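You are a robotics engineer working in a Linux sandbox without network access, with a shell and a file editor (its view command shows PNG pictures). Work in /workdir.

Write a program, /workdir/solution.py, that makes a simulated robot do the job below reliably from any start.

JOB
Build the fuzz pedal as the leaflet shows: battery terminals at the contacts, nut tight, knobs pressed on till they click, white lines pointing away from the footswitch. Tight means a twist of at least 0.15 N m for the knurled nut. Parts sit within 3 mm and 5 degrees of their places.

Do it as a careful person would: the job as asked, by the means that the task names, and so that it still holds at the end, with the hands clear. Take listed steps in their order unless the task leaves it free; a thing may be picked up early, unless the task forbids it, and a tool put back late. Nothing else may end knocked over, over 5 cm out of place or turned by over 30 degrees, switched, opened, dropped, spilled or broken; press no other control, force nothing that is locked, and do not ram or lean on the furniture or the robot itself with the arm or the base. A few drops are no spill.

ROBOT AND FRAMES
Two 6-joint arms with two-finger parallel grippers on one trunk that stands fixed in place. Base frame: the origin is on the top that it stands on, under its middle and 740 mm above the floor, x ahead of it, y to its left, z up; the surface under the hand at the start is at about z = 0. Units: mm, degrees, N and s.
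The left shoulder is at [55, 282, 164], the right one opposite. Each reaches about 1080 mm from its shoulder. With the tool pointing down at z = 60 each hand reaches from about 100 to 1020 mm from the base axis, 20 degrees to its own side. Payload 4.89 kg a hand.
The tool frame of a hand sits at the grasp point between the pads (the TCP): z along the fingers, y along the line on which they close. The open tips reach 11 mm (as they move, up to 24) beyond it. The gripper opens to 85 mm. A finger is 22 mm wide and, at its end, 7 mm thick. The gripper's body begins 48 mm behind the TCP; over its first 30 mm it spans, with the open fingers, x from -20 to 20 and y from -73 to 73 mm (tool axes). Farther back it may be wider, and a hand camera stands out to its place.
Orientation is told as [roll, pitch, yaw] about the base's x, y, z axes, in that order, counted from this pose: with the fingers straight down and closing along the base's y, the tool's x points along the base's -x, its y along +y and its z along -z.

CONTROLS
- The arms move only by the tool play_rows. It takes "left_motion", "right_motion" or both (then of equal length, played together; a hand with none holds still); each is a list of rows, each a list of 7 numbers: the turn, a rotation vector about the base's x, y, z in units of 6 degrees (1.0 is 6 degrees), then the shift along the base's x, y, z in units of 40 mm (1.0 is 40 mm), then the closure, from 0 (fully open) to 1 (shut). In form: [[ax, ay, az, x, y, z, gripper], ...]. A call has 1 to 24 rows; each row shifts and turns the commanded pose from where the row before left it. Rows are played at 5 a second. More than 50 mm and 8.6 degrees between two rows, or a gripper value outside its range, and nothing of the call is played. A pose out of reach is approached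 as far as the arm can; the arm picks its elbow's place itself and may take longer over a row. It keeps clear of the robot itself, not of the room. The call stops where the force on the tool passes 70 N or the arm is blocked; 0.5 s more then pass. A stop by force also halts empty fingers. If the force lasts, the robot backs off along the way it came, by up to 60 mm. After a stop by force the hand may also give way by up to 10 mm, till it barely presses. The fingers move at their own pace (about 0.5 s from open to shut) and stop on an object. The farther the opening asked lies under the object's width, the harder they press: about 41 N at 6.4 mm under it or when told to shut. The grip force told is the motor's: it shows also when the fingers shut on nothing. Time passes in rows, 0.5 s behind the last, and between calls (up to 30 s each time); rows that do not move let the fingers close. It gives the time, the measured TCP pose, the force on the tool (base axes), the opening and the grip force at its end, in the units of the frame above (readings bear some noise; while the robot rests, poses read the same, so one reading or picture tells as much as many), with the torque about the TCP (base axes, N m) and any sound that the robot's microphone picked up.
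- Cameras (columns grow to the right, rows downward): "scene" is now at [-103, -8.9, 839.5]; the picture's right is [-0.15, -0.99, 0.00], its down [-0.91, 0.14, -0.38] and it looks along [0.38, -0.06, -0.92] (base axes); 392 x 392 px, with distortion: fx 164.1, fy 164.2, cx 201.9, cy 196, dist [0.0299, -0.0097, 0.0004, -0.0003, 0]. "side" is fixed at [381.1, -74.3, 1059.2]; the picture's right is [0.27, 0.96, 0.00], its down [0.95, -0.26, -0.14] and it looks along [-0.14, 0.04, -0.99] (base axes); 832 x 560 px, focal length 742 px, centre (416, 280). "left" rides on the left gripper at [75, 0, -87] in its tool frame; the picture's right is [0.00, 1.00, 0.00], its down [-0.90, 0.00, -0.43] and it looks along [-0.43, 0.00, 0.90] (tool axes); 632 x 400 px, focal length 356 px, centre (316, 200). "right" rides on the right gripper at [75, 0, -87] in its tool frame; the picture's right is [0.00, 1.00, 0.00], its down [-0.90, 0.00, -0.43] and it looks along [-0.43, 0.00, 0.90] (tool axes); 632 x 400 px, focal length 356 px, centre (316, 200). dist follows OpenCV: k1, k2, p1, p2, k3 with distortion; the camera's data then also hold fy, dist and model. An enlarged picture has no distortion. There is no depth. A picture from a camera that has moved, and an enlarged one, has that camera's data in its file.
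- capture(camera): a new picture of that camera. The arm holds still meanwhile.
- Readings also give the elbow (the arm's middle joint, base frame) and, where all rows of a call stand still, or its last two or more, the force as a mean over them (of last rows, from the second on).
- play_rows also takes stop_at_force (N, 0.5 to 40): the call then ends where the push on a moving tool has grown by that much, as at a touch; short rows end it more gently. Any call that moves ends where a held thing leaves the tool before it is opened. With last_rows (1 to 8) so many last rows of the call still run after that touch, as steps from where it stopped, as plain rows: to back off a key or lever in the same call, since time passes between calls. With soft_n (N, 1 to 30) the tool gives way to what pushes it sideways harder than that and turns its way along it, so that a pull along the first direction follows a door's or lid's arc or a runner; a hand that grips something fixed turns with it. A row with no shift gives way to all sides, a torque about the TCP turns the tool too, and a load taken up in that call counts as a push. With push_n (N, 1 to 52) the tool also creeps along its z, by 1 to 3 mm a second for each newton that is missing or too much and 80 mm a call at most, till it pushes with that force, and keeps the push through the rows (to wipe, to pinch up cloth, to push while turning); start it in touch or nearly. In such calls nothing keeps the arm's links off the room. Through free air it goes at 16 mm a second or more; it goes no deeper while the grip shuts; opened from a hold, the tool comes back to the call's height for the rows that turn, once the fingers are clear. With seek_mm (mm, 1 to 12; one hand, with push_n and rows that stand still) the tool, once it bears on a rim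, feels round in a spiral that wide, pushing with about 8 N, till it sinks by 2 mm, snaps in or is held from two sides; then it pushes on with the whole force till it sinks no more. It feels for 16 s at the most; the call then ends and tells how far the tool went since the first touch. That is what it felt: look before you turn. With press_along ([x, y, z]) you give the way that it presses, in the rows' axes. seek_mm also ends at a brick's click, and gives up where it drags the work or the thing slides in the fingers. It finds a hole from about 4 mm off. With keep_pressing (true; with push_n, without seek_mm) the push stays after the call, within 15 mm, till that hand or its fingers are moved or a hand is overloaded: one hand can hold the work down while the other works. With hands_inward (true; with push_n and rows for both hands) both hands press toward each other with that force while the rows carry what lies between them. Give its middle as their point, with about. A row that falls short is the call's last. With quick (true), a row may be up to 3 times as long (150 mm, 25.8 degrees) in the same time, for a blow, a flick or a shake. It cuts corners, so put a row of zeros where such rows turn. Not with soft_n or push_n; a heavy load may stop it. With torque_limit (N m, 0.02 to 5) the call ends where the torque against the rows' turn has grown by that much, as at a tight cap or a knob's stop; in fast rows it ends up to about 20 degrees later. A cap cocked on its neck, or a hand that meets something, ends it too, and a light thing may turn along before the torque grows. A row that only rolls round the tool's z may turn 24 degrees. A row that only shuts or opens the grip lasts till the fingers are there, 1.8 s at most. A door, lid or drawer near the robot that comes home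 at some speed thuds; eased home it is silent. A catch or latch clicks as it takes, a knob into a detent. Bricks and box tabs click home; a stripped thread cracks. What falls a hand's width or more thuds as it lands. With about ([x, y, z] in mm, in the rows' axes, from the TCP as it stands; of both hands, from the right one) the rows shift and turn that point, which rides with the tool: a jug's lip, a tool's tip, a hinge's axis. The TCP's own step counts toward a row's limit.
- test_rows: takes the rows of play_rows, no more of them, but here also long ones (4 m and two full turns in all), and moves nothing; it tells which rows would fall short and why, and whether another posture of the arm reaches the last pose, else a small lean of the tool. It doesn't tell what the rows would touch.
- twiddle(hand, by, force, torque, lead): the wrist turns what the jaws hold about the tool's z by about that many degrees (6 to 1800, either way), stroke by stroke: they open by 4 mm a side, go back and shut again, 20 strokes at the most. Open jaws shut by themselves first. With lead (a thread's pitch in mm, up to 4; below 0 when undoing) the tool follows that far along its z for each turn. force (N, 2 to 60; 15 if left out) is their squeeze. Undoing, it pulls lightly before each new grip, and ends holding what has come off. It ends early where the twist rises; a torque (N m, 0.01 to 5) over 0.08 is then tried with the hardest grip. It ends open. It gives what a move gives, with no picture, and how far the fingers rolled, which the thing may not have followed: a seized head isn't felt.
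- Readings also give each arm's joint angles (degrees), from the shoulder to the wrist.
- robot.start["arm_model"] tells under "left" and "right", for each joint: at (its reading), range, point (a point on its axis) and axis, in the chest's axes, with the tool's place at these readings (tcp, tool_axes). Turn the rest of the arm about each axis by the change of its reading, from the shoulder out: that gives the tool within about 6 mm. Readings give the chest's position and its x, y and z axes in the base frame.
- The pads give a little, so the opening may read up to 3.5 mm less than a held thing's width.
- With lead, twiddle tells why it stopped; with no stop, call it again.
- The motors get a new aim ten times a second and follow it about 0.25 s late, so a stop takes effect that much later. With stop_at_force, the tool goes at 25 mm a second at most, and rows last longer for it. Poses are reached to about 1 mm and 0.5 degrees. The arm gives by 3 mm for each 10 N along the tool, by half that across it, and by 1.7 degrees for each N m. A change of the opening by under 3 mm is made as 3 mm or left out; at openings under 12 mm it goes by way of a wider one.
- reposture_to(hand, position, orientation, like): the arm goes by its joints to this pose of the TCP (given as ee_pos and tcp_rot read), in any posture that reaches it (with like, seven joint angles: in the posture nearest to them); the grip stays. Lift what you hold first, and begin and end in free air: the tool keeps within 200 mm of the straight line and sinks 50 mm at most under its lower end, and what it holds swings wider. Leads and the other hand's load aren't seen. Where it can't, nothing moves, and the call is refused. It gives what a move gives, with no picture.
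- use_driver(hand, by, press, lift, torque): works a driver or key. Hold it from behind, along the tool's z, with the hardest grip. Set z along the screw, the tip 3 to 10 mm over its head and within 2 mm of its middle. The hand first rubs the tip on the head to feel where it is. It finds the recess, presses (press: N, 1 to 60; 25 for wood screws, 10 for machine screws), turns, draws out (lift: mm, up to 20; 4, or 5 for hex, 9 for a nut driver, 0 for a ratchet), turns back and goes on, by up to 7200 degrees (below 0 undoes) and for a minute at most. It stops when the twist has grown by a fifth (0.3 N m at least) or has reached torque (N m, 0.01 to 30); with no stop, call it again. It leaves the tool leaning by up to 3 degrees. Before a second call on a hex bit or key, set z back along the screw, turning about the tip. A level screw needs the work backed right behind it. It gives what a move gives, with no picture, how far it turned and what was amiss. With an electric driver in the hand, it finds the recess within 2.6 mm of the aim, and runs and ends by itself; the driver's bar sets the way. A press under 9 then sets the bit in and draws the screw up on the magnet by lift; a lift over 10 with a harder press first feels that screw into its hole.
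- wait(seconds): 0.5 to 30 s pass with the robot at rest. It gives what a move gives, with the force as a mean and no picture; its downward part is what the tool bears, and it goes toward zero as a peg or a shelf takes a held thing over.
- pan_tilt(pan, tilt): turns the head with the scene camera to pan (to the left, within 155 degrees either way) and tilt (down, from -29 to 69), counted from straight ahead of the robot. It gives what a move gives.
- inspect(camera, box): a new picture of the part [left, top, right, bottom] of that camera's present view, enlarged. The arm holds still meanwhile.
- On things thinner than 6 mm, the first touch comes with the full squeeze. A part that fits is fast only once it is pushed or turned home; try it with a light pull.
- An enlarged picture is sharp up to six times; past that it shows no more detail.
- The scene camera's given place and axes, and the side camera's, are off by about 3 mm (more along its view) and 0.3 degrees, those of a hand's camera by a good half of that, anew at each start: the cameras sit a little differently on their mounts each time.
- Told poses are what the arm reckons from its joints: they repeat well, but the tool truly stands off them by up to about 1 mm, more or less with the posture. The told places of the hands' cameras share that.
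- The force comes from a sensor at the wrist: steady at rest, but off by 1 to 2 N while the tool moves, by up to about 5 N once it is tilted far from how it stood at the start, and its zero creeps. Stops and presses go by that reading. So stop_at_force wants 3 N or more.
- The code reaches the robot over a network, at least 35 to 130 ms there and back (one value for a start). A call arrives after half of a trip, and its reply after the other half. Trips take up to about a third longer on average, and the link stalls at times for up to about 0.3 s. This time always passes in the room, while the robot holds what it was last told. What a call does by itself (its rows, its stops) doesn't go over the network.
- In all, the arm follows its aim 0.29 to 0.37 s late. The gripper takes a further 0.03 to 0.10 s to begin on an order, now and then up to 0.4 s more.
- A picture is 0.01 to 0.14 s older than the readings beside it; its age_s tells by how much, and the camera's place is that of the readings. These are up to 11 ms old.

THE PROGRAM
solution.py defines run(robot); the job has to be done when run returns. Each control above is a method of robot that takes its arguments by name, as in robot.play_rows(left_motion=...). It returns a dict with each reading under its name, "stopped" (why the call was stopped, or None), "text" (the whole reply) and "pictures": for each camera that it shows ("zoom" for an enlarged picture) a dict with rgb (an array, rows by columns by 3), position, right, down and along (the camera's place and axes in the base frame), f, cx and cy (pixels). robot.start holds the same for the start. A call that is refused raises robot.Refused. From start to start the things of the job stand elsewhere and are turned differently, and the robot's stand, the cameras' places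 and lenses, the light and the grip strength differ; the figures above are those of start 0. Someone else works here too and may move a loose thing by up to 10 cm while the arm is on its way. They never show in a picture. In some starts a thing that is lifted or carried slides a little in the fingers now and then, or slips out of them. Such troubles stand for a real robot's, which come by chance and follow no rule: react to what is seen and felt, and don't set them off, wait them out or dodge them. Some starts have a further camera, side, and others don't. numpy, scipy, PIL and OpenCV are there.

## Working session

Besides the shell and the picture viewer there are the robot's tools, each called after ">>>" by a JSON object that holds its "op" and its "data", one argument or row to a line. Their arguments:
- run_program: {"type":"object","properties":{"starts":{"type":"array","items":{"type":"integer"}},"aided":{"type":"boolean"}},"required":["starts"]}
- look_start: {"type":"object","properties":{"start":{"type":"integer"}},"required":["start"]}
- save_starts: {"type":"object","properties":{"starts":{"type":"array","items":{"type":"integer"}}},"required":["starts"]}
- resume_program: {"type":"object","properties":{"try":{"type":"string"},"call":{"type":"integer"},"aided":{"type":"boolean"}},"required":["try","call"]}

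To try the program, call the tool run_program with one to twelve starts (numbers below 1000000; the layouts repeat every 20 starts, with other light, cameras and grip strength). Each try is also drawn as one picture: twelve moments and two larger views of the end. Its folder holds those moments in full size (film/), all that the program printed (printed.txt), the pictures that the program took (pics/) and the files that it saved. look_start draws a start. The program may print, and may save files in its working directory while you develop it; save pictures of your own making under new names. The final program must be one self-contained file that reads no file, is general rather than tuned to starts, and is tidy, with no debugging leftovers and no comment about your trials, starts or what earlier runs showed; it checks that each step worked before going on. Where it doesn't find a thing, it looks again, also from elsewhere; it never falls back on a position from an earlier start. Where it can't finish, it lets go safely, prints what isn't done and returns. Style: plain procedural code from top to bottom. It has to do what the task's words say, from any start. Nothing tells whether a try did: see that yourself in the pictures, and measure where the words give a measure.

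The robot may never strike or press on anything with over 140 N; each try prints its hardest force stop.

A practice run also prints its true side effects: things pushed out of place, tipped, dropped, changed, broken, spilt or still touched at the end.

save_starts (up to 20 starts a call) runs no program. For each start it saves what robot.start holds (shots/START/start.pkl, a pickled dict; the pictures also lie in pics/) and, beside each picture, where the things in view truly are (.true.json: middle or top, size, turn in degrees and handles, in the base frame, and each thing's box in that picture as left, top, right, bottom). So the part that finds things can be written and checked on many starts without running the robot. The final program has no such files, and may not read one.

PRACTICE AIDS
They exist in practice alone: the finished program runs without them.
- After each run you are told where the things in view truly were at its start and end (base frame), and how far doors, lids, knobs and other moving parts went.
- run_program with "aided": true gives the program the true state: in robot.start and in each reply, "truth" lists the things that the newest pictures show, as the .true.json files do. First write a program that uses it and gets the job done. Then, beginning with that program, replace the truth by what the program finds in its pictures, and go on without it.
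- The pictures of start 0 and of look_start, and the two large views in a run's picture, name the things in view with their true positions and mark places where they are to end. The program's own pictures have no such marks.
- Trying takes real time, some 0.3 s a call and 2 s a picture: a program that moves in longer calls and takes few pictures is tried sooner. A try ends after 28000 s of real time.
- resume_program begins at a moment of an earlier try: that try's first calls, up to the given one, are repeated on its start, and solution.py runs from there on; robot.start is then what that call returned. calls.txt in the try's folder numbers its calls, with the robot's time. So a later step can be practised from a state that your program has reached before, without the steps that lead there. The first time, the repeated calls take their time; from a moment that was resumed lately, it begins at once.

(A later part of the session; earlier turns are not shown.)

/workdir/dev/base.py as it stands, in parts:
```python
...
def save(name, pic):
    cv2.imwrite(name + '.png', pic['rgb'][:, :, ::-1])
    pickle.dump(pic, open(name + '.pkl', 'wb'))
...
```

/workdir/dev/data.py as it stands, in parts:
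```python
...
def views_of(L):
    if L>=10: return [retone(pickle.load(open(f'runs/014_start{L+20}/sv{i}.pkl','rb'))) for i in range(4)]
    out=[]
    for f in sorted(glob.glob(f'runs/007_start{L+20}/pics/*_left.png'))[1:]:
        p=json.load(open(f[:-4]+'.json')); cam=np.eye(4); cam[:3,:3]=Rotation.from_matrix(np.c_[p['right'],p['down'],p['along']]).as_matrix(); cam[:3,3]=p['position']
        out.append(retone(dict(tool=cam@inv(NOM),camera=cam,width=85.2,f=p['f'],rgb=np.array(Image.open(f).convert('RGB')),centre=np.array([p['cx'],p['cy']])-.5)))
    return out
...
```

```bash
cd /workdir && for s in 222 223 224 225 226 227 228 229; do echo $s: $(ls runs/055_start$s/pics/*.png | awk -F/ '{print $NF}' | grep -v zoom | grep -v '^000' | sed 's/_left.png/L/; s/_right.png/R/'); done
cat > dev/sheet.py <<'EOF'
import glob,os,sys
from PIL import Image, ImageDraw
def sheet(run,lo=50,hi=9999):
    fs=[f for f in sorted(glob.glob('runs/%s/pics/*_zoom.png'%run)) if lo<=int(os.path.basename(f)[:3])<=hi]
    n=14; w=135;h=88
    W=Image.new('RGB',(n*w,h*((len(fs)+n-1)//n)+14)); ImageDraw.Draw(W).text((2,1),run,fill=(255,255,255))
    for i,f in enumerate(fs):
        im=Image.open(f).convert('RGB'); im.thumbnail((w,h)); ImageDraw.Draw(im).text((2,2),os.path.basename(f)[:3],fill=(255,255,0)); W.paste(im,((i%n)*w,14+(i//n)*h))
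    return W
ims=[sheet(r) for r in sys.argv[2:]]
W=Image.new('RGB',(ims[0].width,sum(i.height for i in ims))); y=0
for i in ims: W.paste(i,(0,y)); y+=i.height
W.save(sys.argv[1])
EOF
python3 dev/sheet.py dev/s1.png 055_start224 055_start225; python3 dev/sheet.py dev/s2.png 055_start228 055_start229;  python3 dev/sheet.py dev/s3.png 055_start227 054_start218 055_start223
```

```text
222: 017L 025L 031L 041L 045L 048L
223: 017L 025L 034L 037L 041L 044L 095L 103L 108L 112L 115L 118L
224: 017L 027L 033L 040L 043L 046L 070L 073L 076L 080L 083L 086L 195L 198L 201L 205L 208L 211L
225: 017L 023L 032L 039L 042L 045L 080R 083R 086R 090R 093R 096R 236L 243L 247L 250L 256L 260L
226: 017L 024L 031L 037L 040L 044L
227: 017L 025L 031L 038L 042L 046L 175L 178L 181L 184L 187L 191L
228: 017L 023L 039L 043L 047L 050L 436L 439L 442L 446L 449L 452L 510L 513L 516L 519L 522L 525L
229: 017L 027L 033L 038L 042L 046L 060L 069L 075L 081L 084L 088L
```

View /workdir/dev/s1.png

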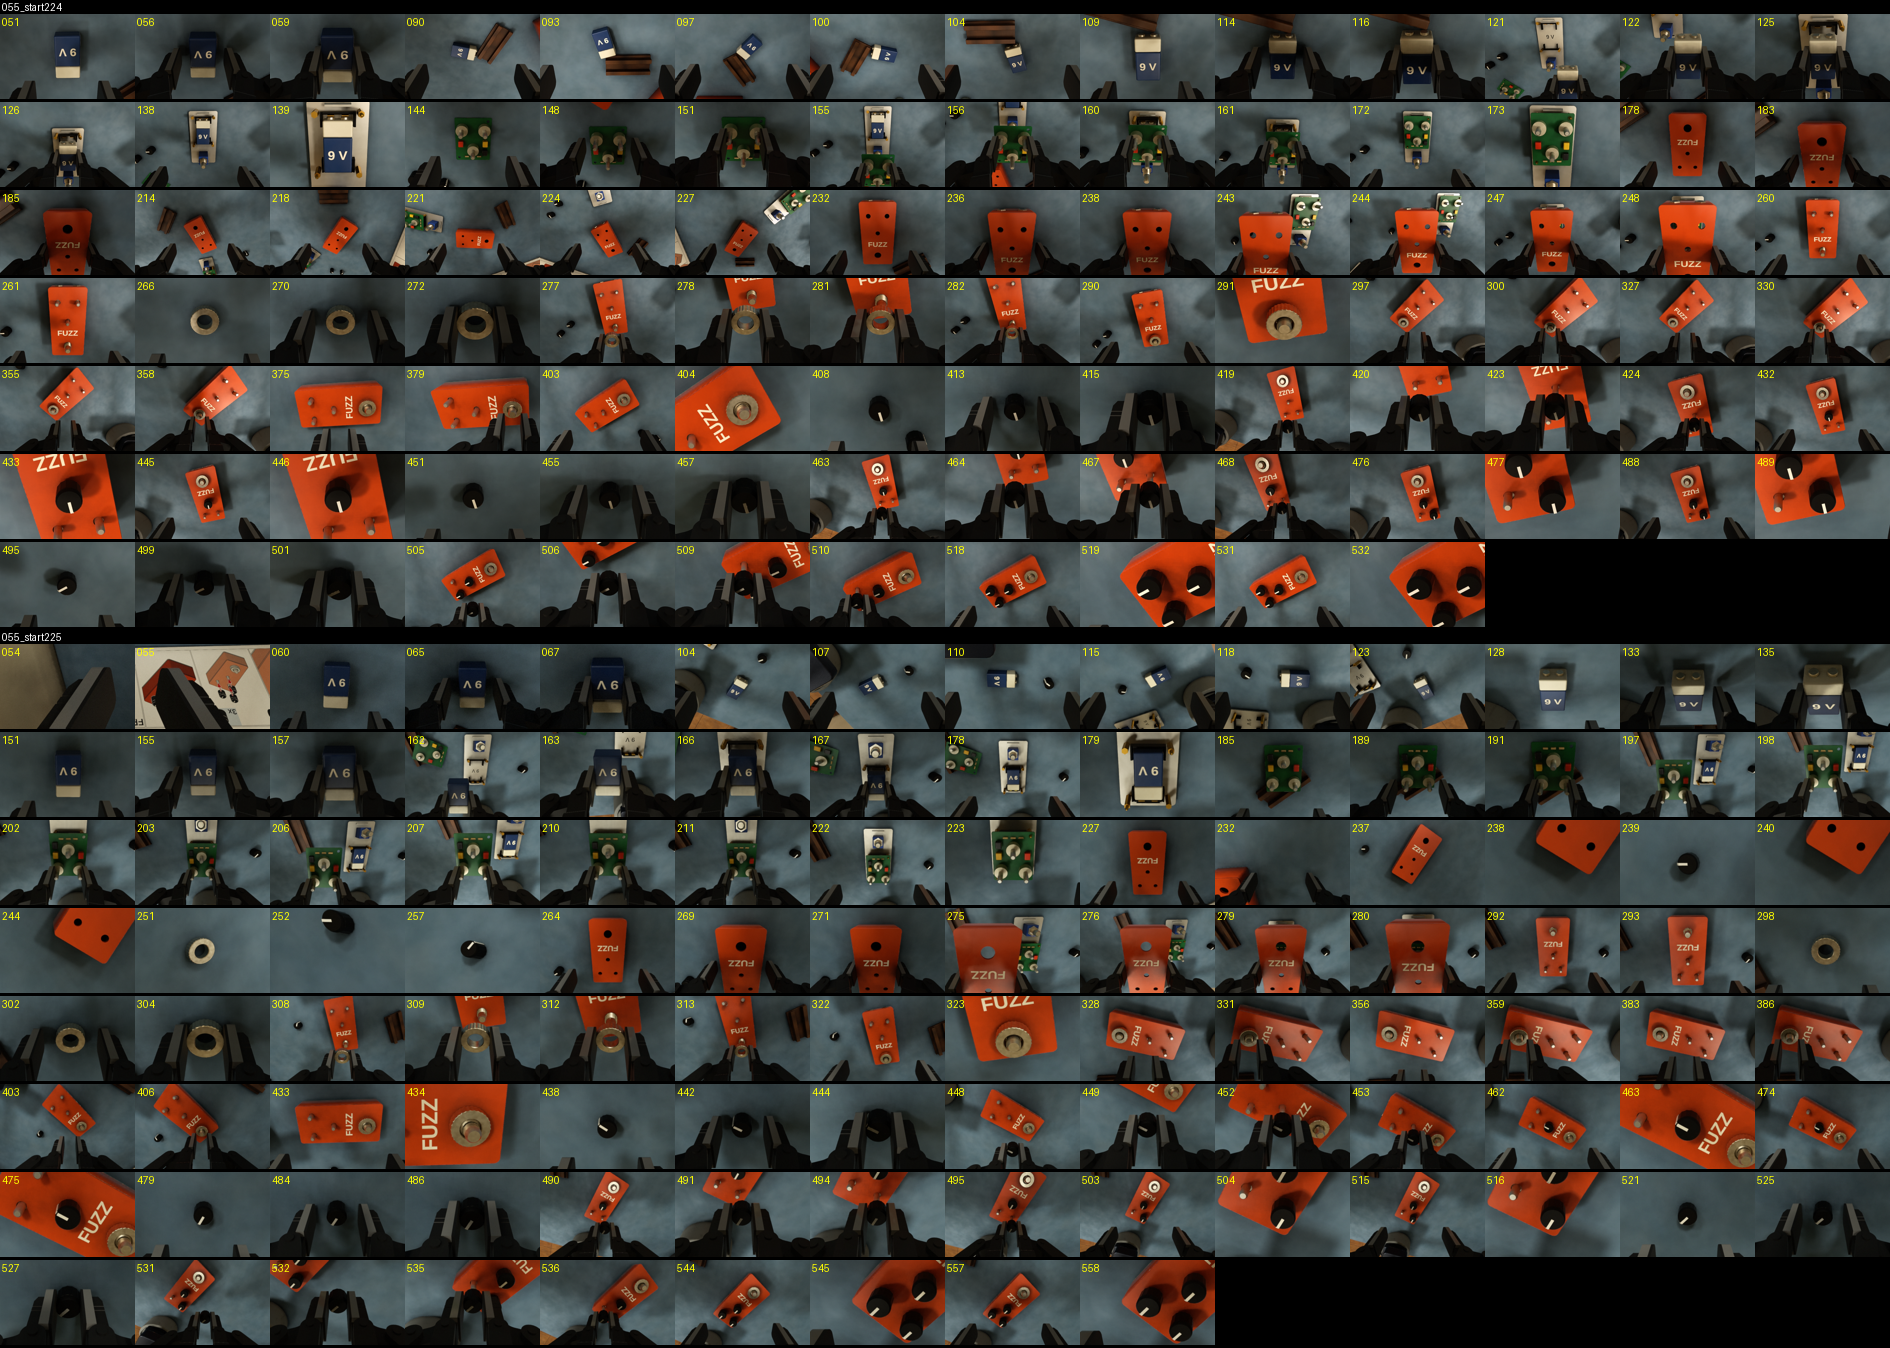

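View /workdir/dev/s2.png

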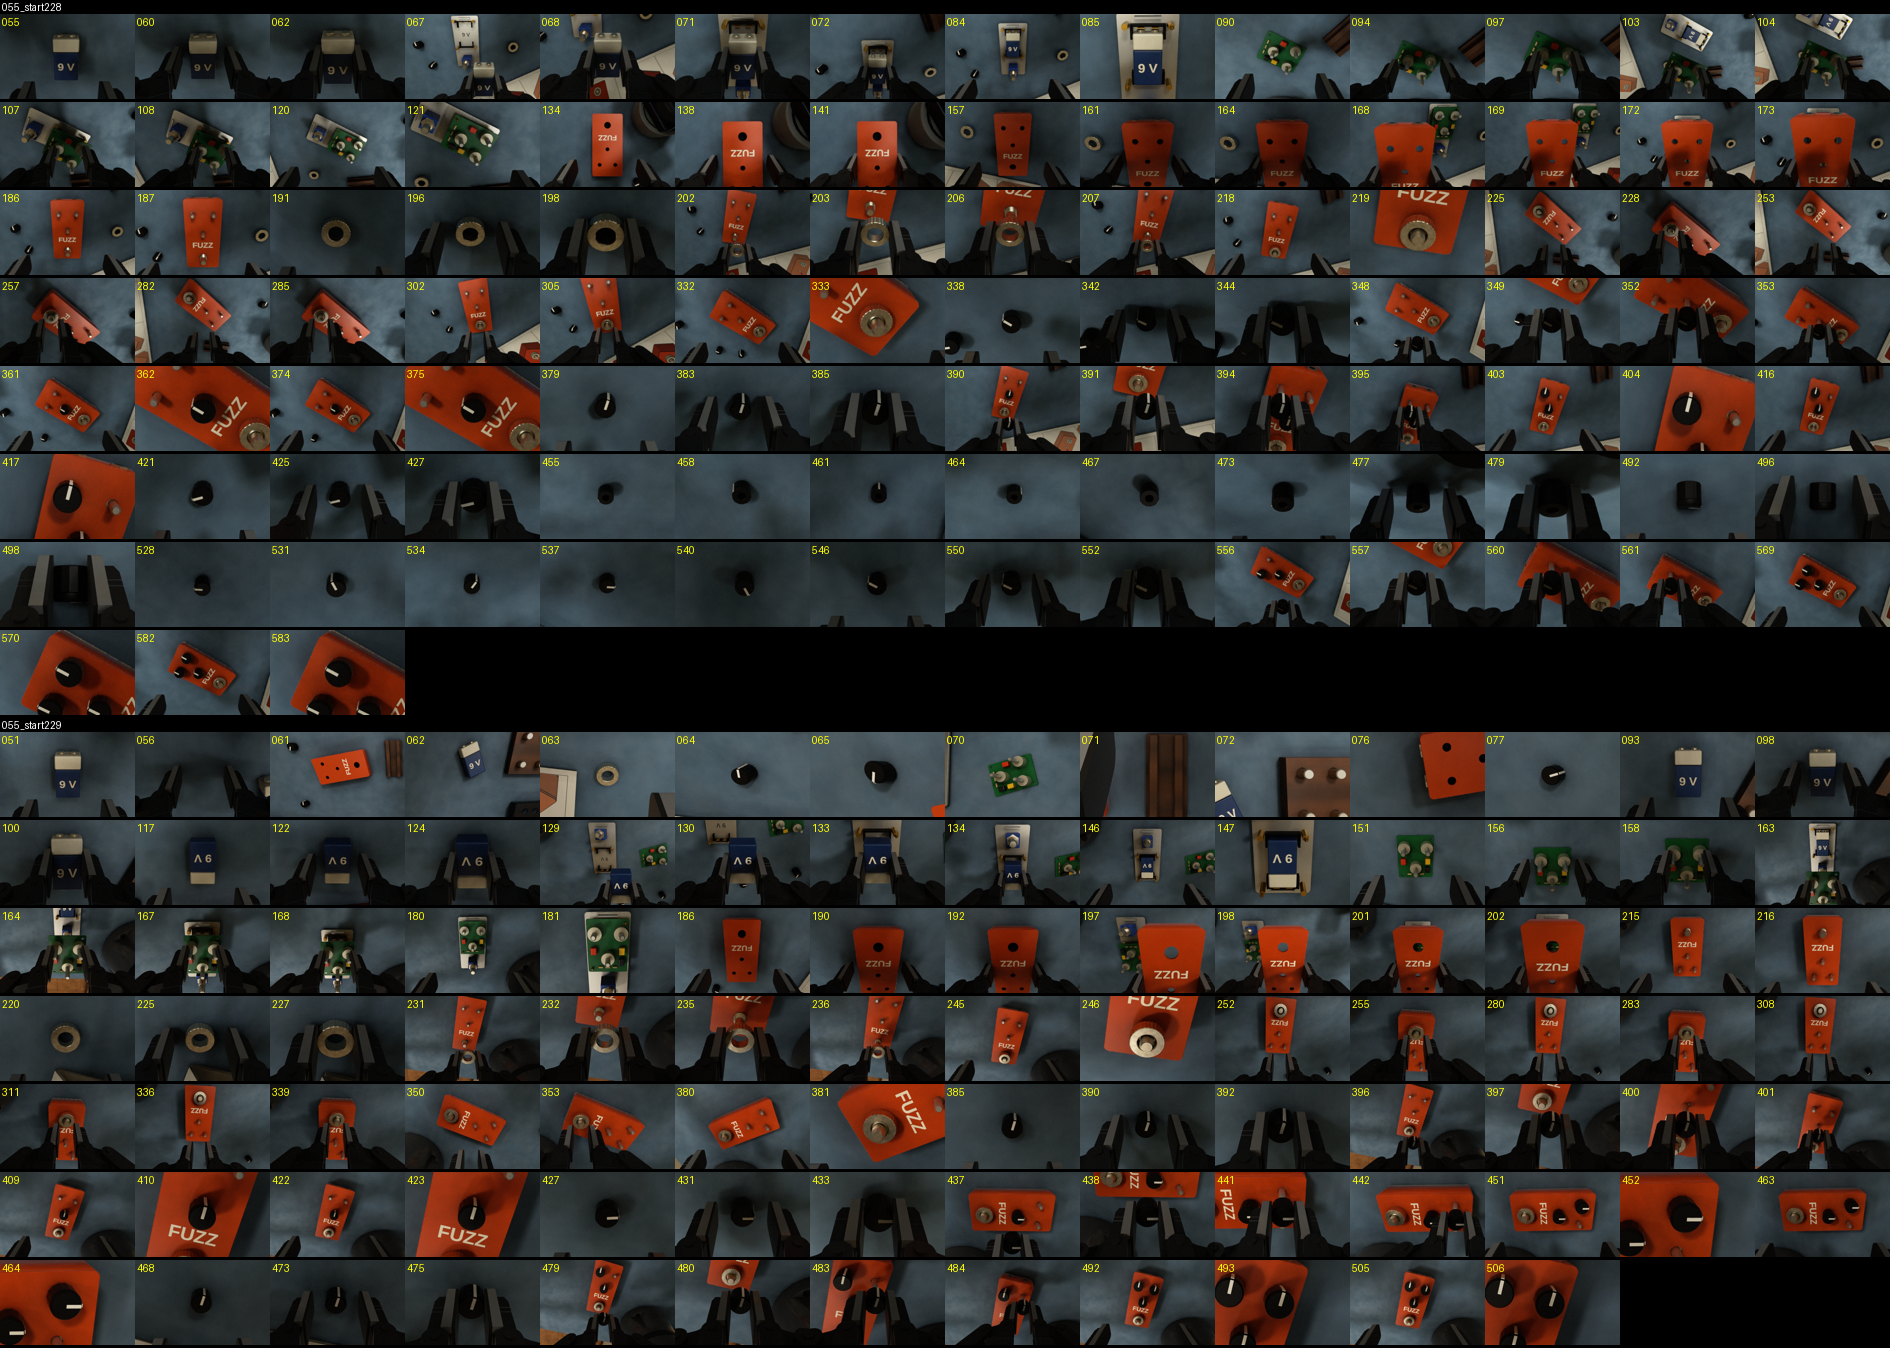

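View /workdir/dev/s3.png

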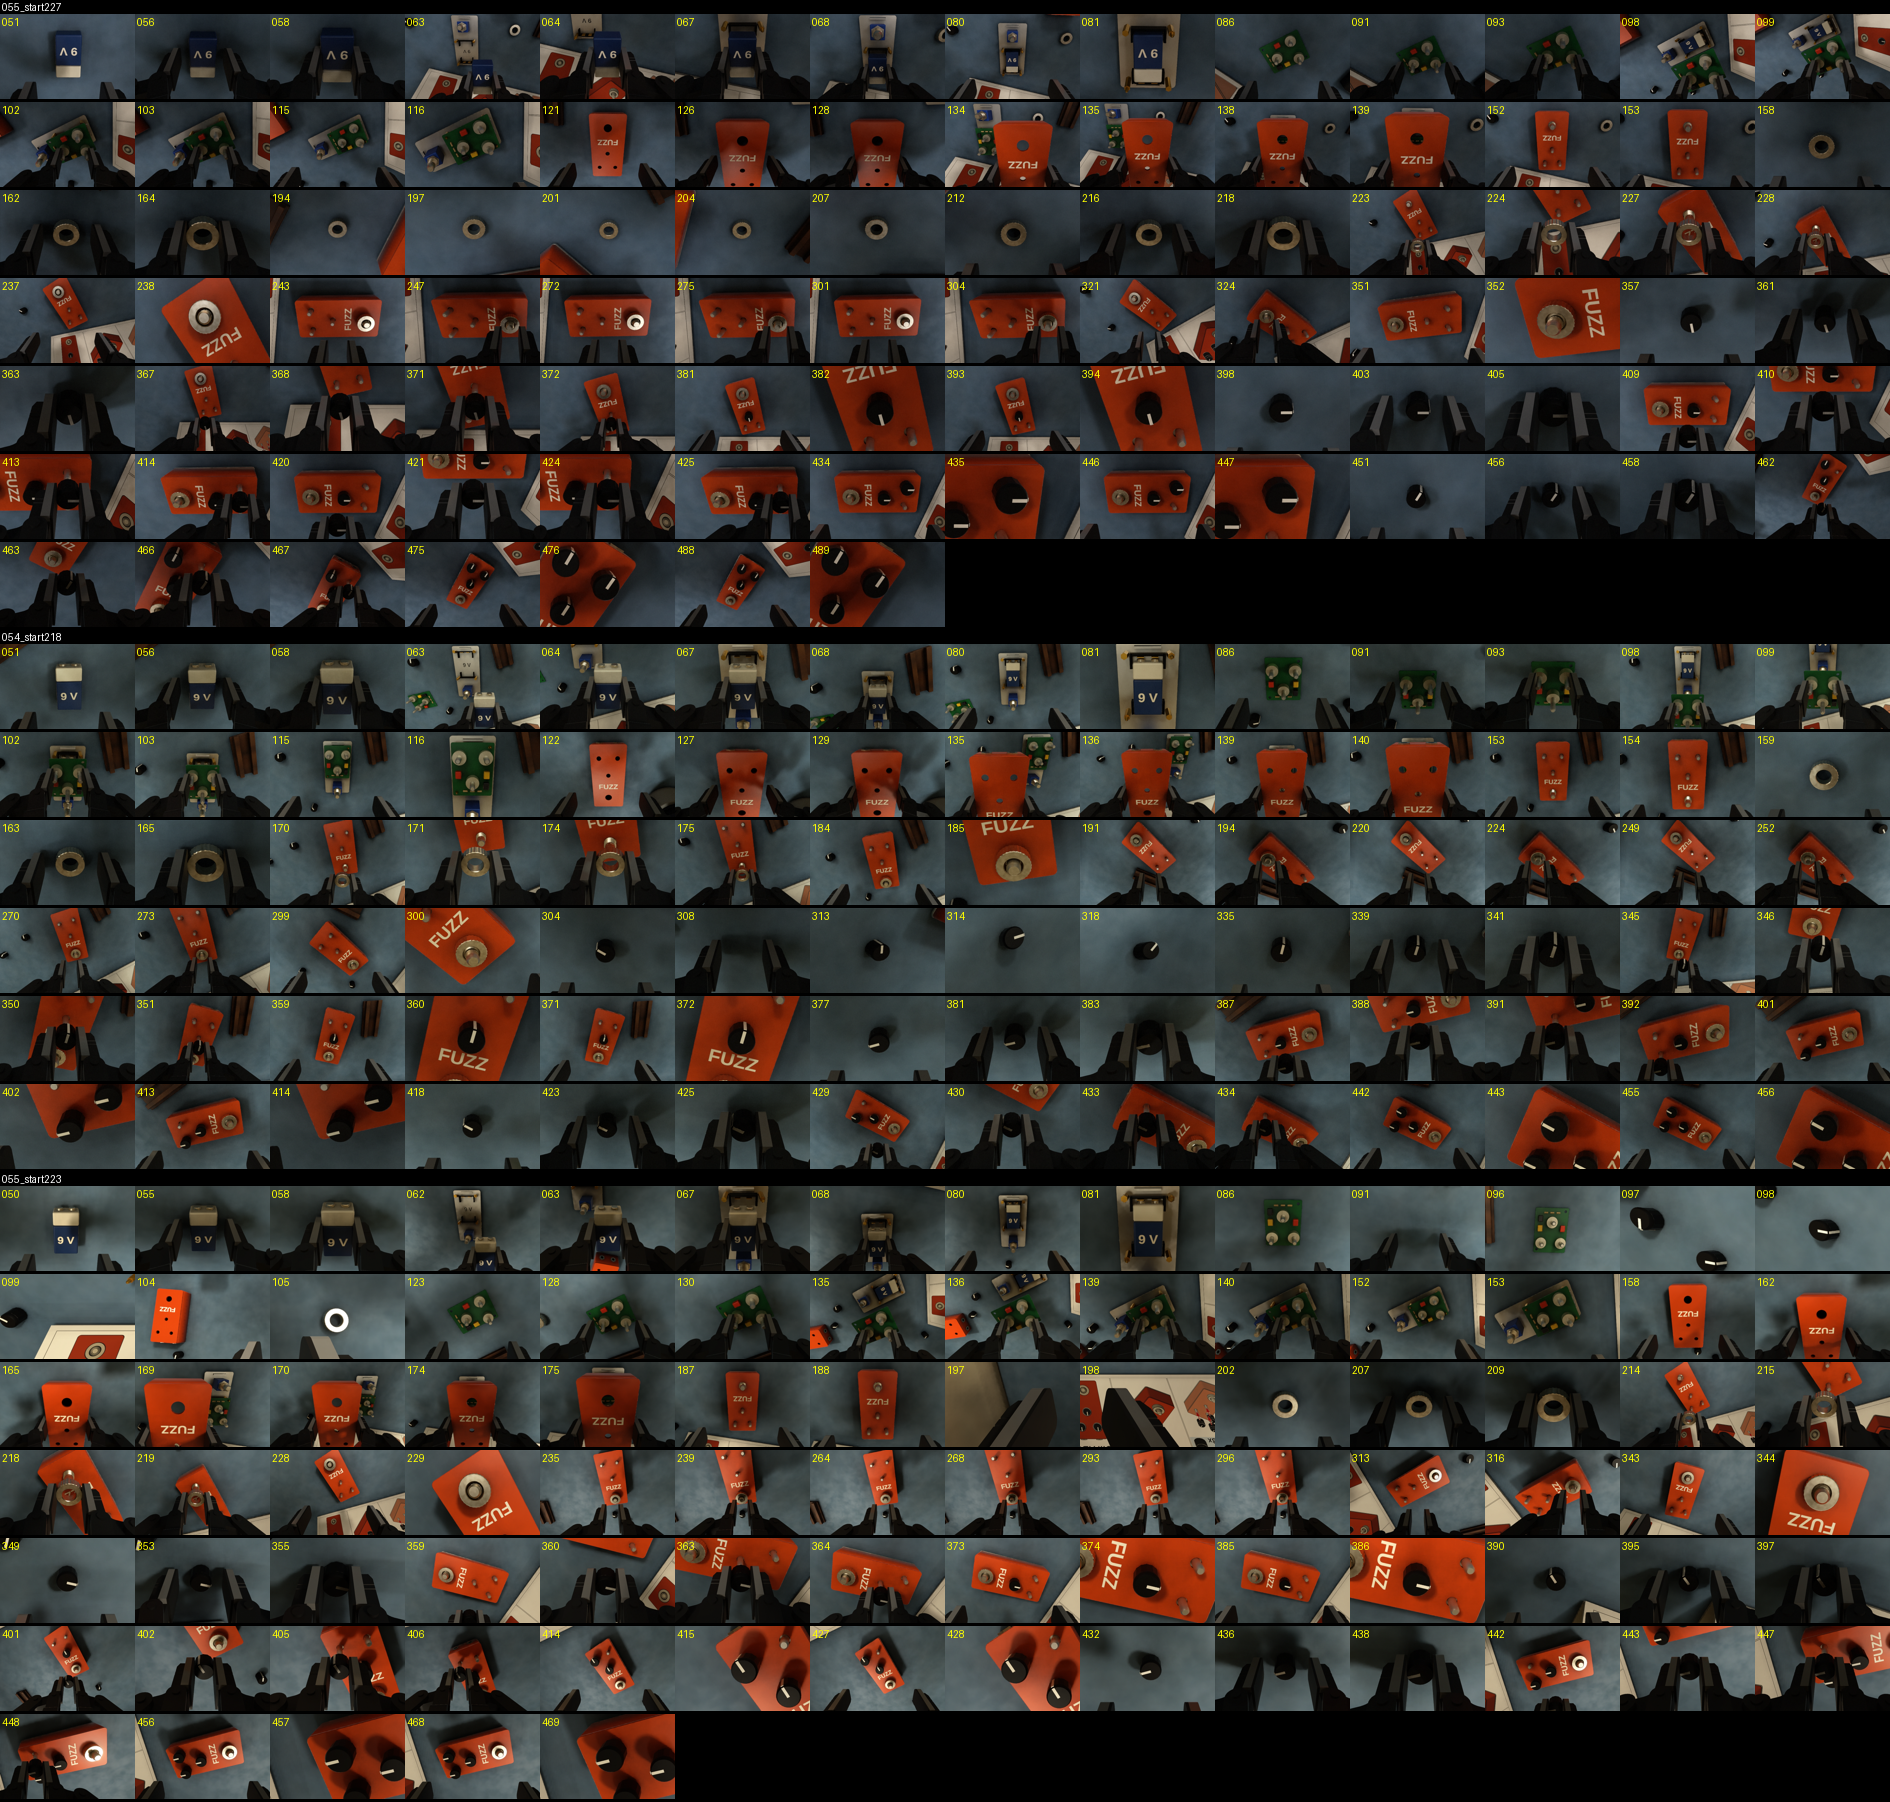

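```bash
cd /workdir && md5sum solution.py dev/final_v10.py runs/054_start210/solution.py runs/055_start229/solution.py && grep -nE "open\(|truth|pickle|\.save|imwrite|print\(|^import|^from|TODO|debug" solution.py; python3 -m pyflakes solution.py 2>&1 | head
```

```text
54d55e563057a094a2d85d9db077ab06  solution.py
54d55e563057a094a2d85d9db077ab06  dev/final_v10.py
54d55e563057a094a2d85d9db077ab06  runs/054_start210/solution.py
54d55e563057a094a2d85d9db077ab06  runs/055_start229/solution.py
7:from itertools import product
9:import cv2
10:import numpy as np
11:from numpy.linalg import inv, norm
12:from scipy.spatial import cKDTree
13:from scipy.spatial.distance import cdist
14:from scipy.spatial.transform import Rotation
1644:        print("The robot refused a call:", refusal)
1646:    print("Not done: " + ", ".join(name for name, _ in left_to_do) + "." if left_to_do else "The pedal is built.")
python3.13: No module named pyflakes
```

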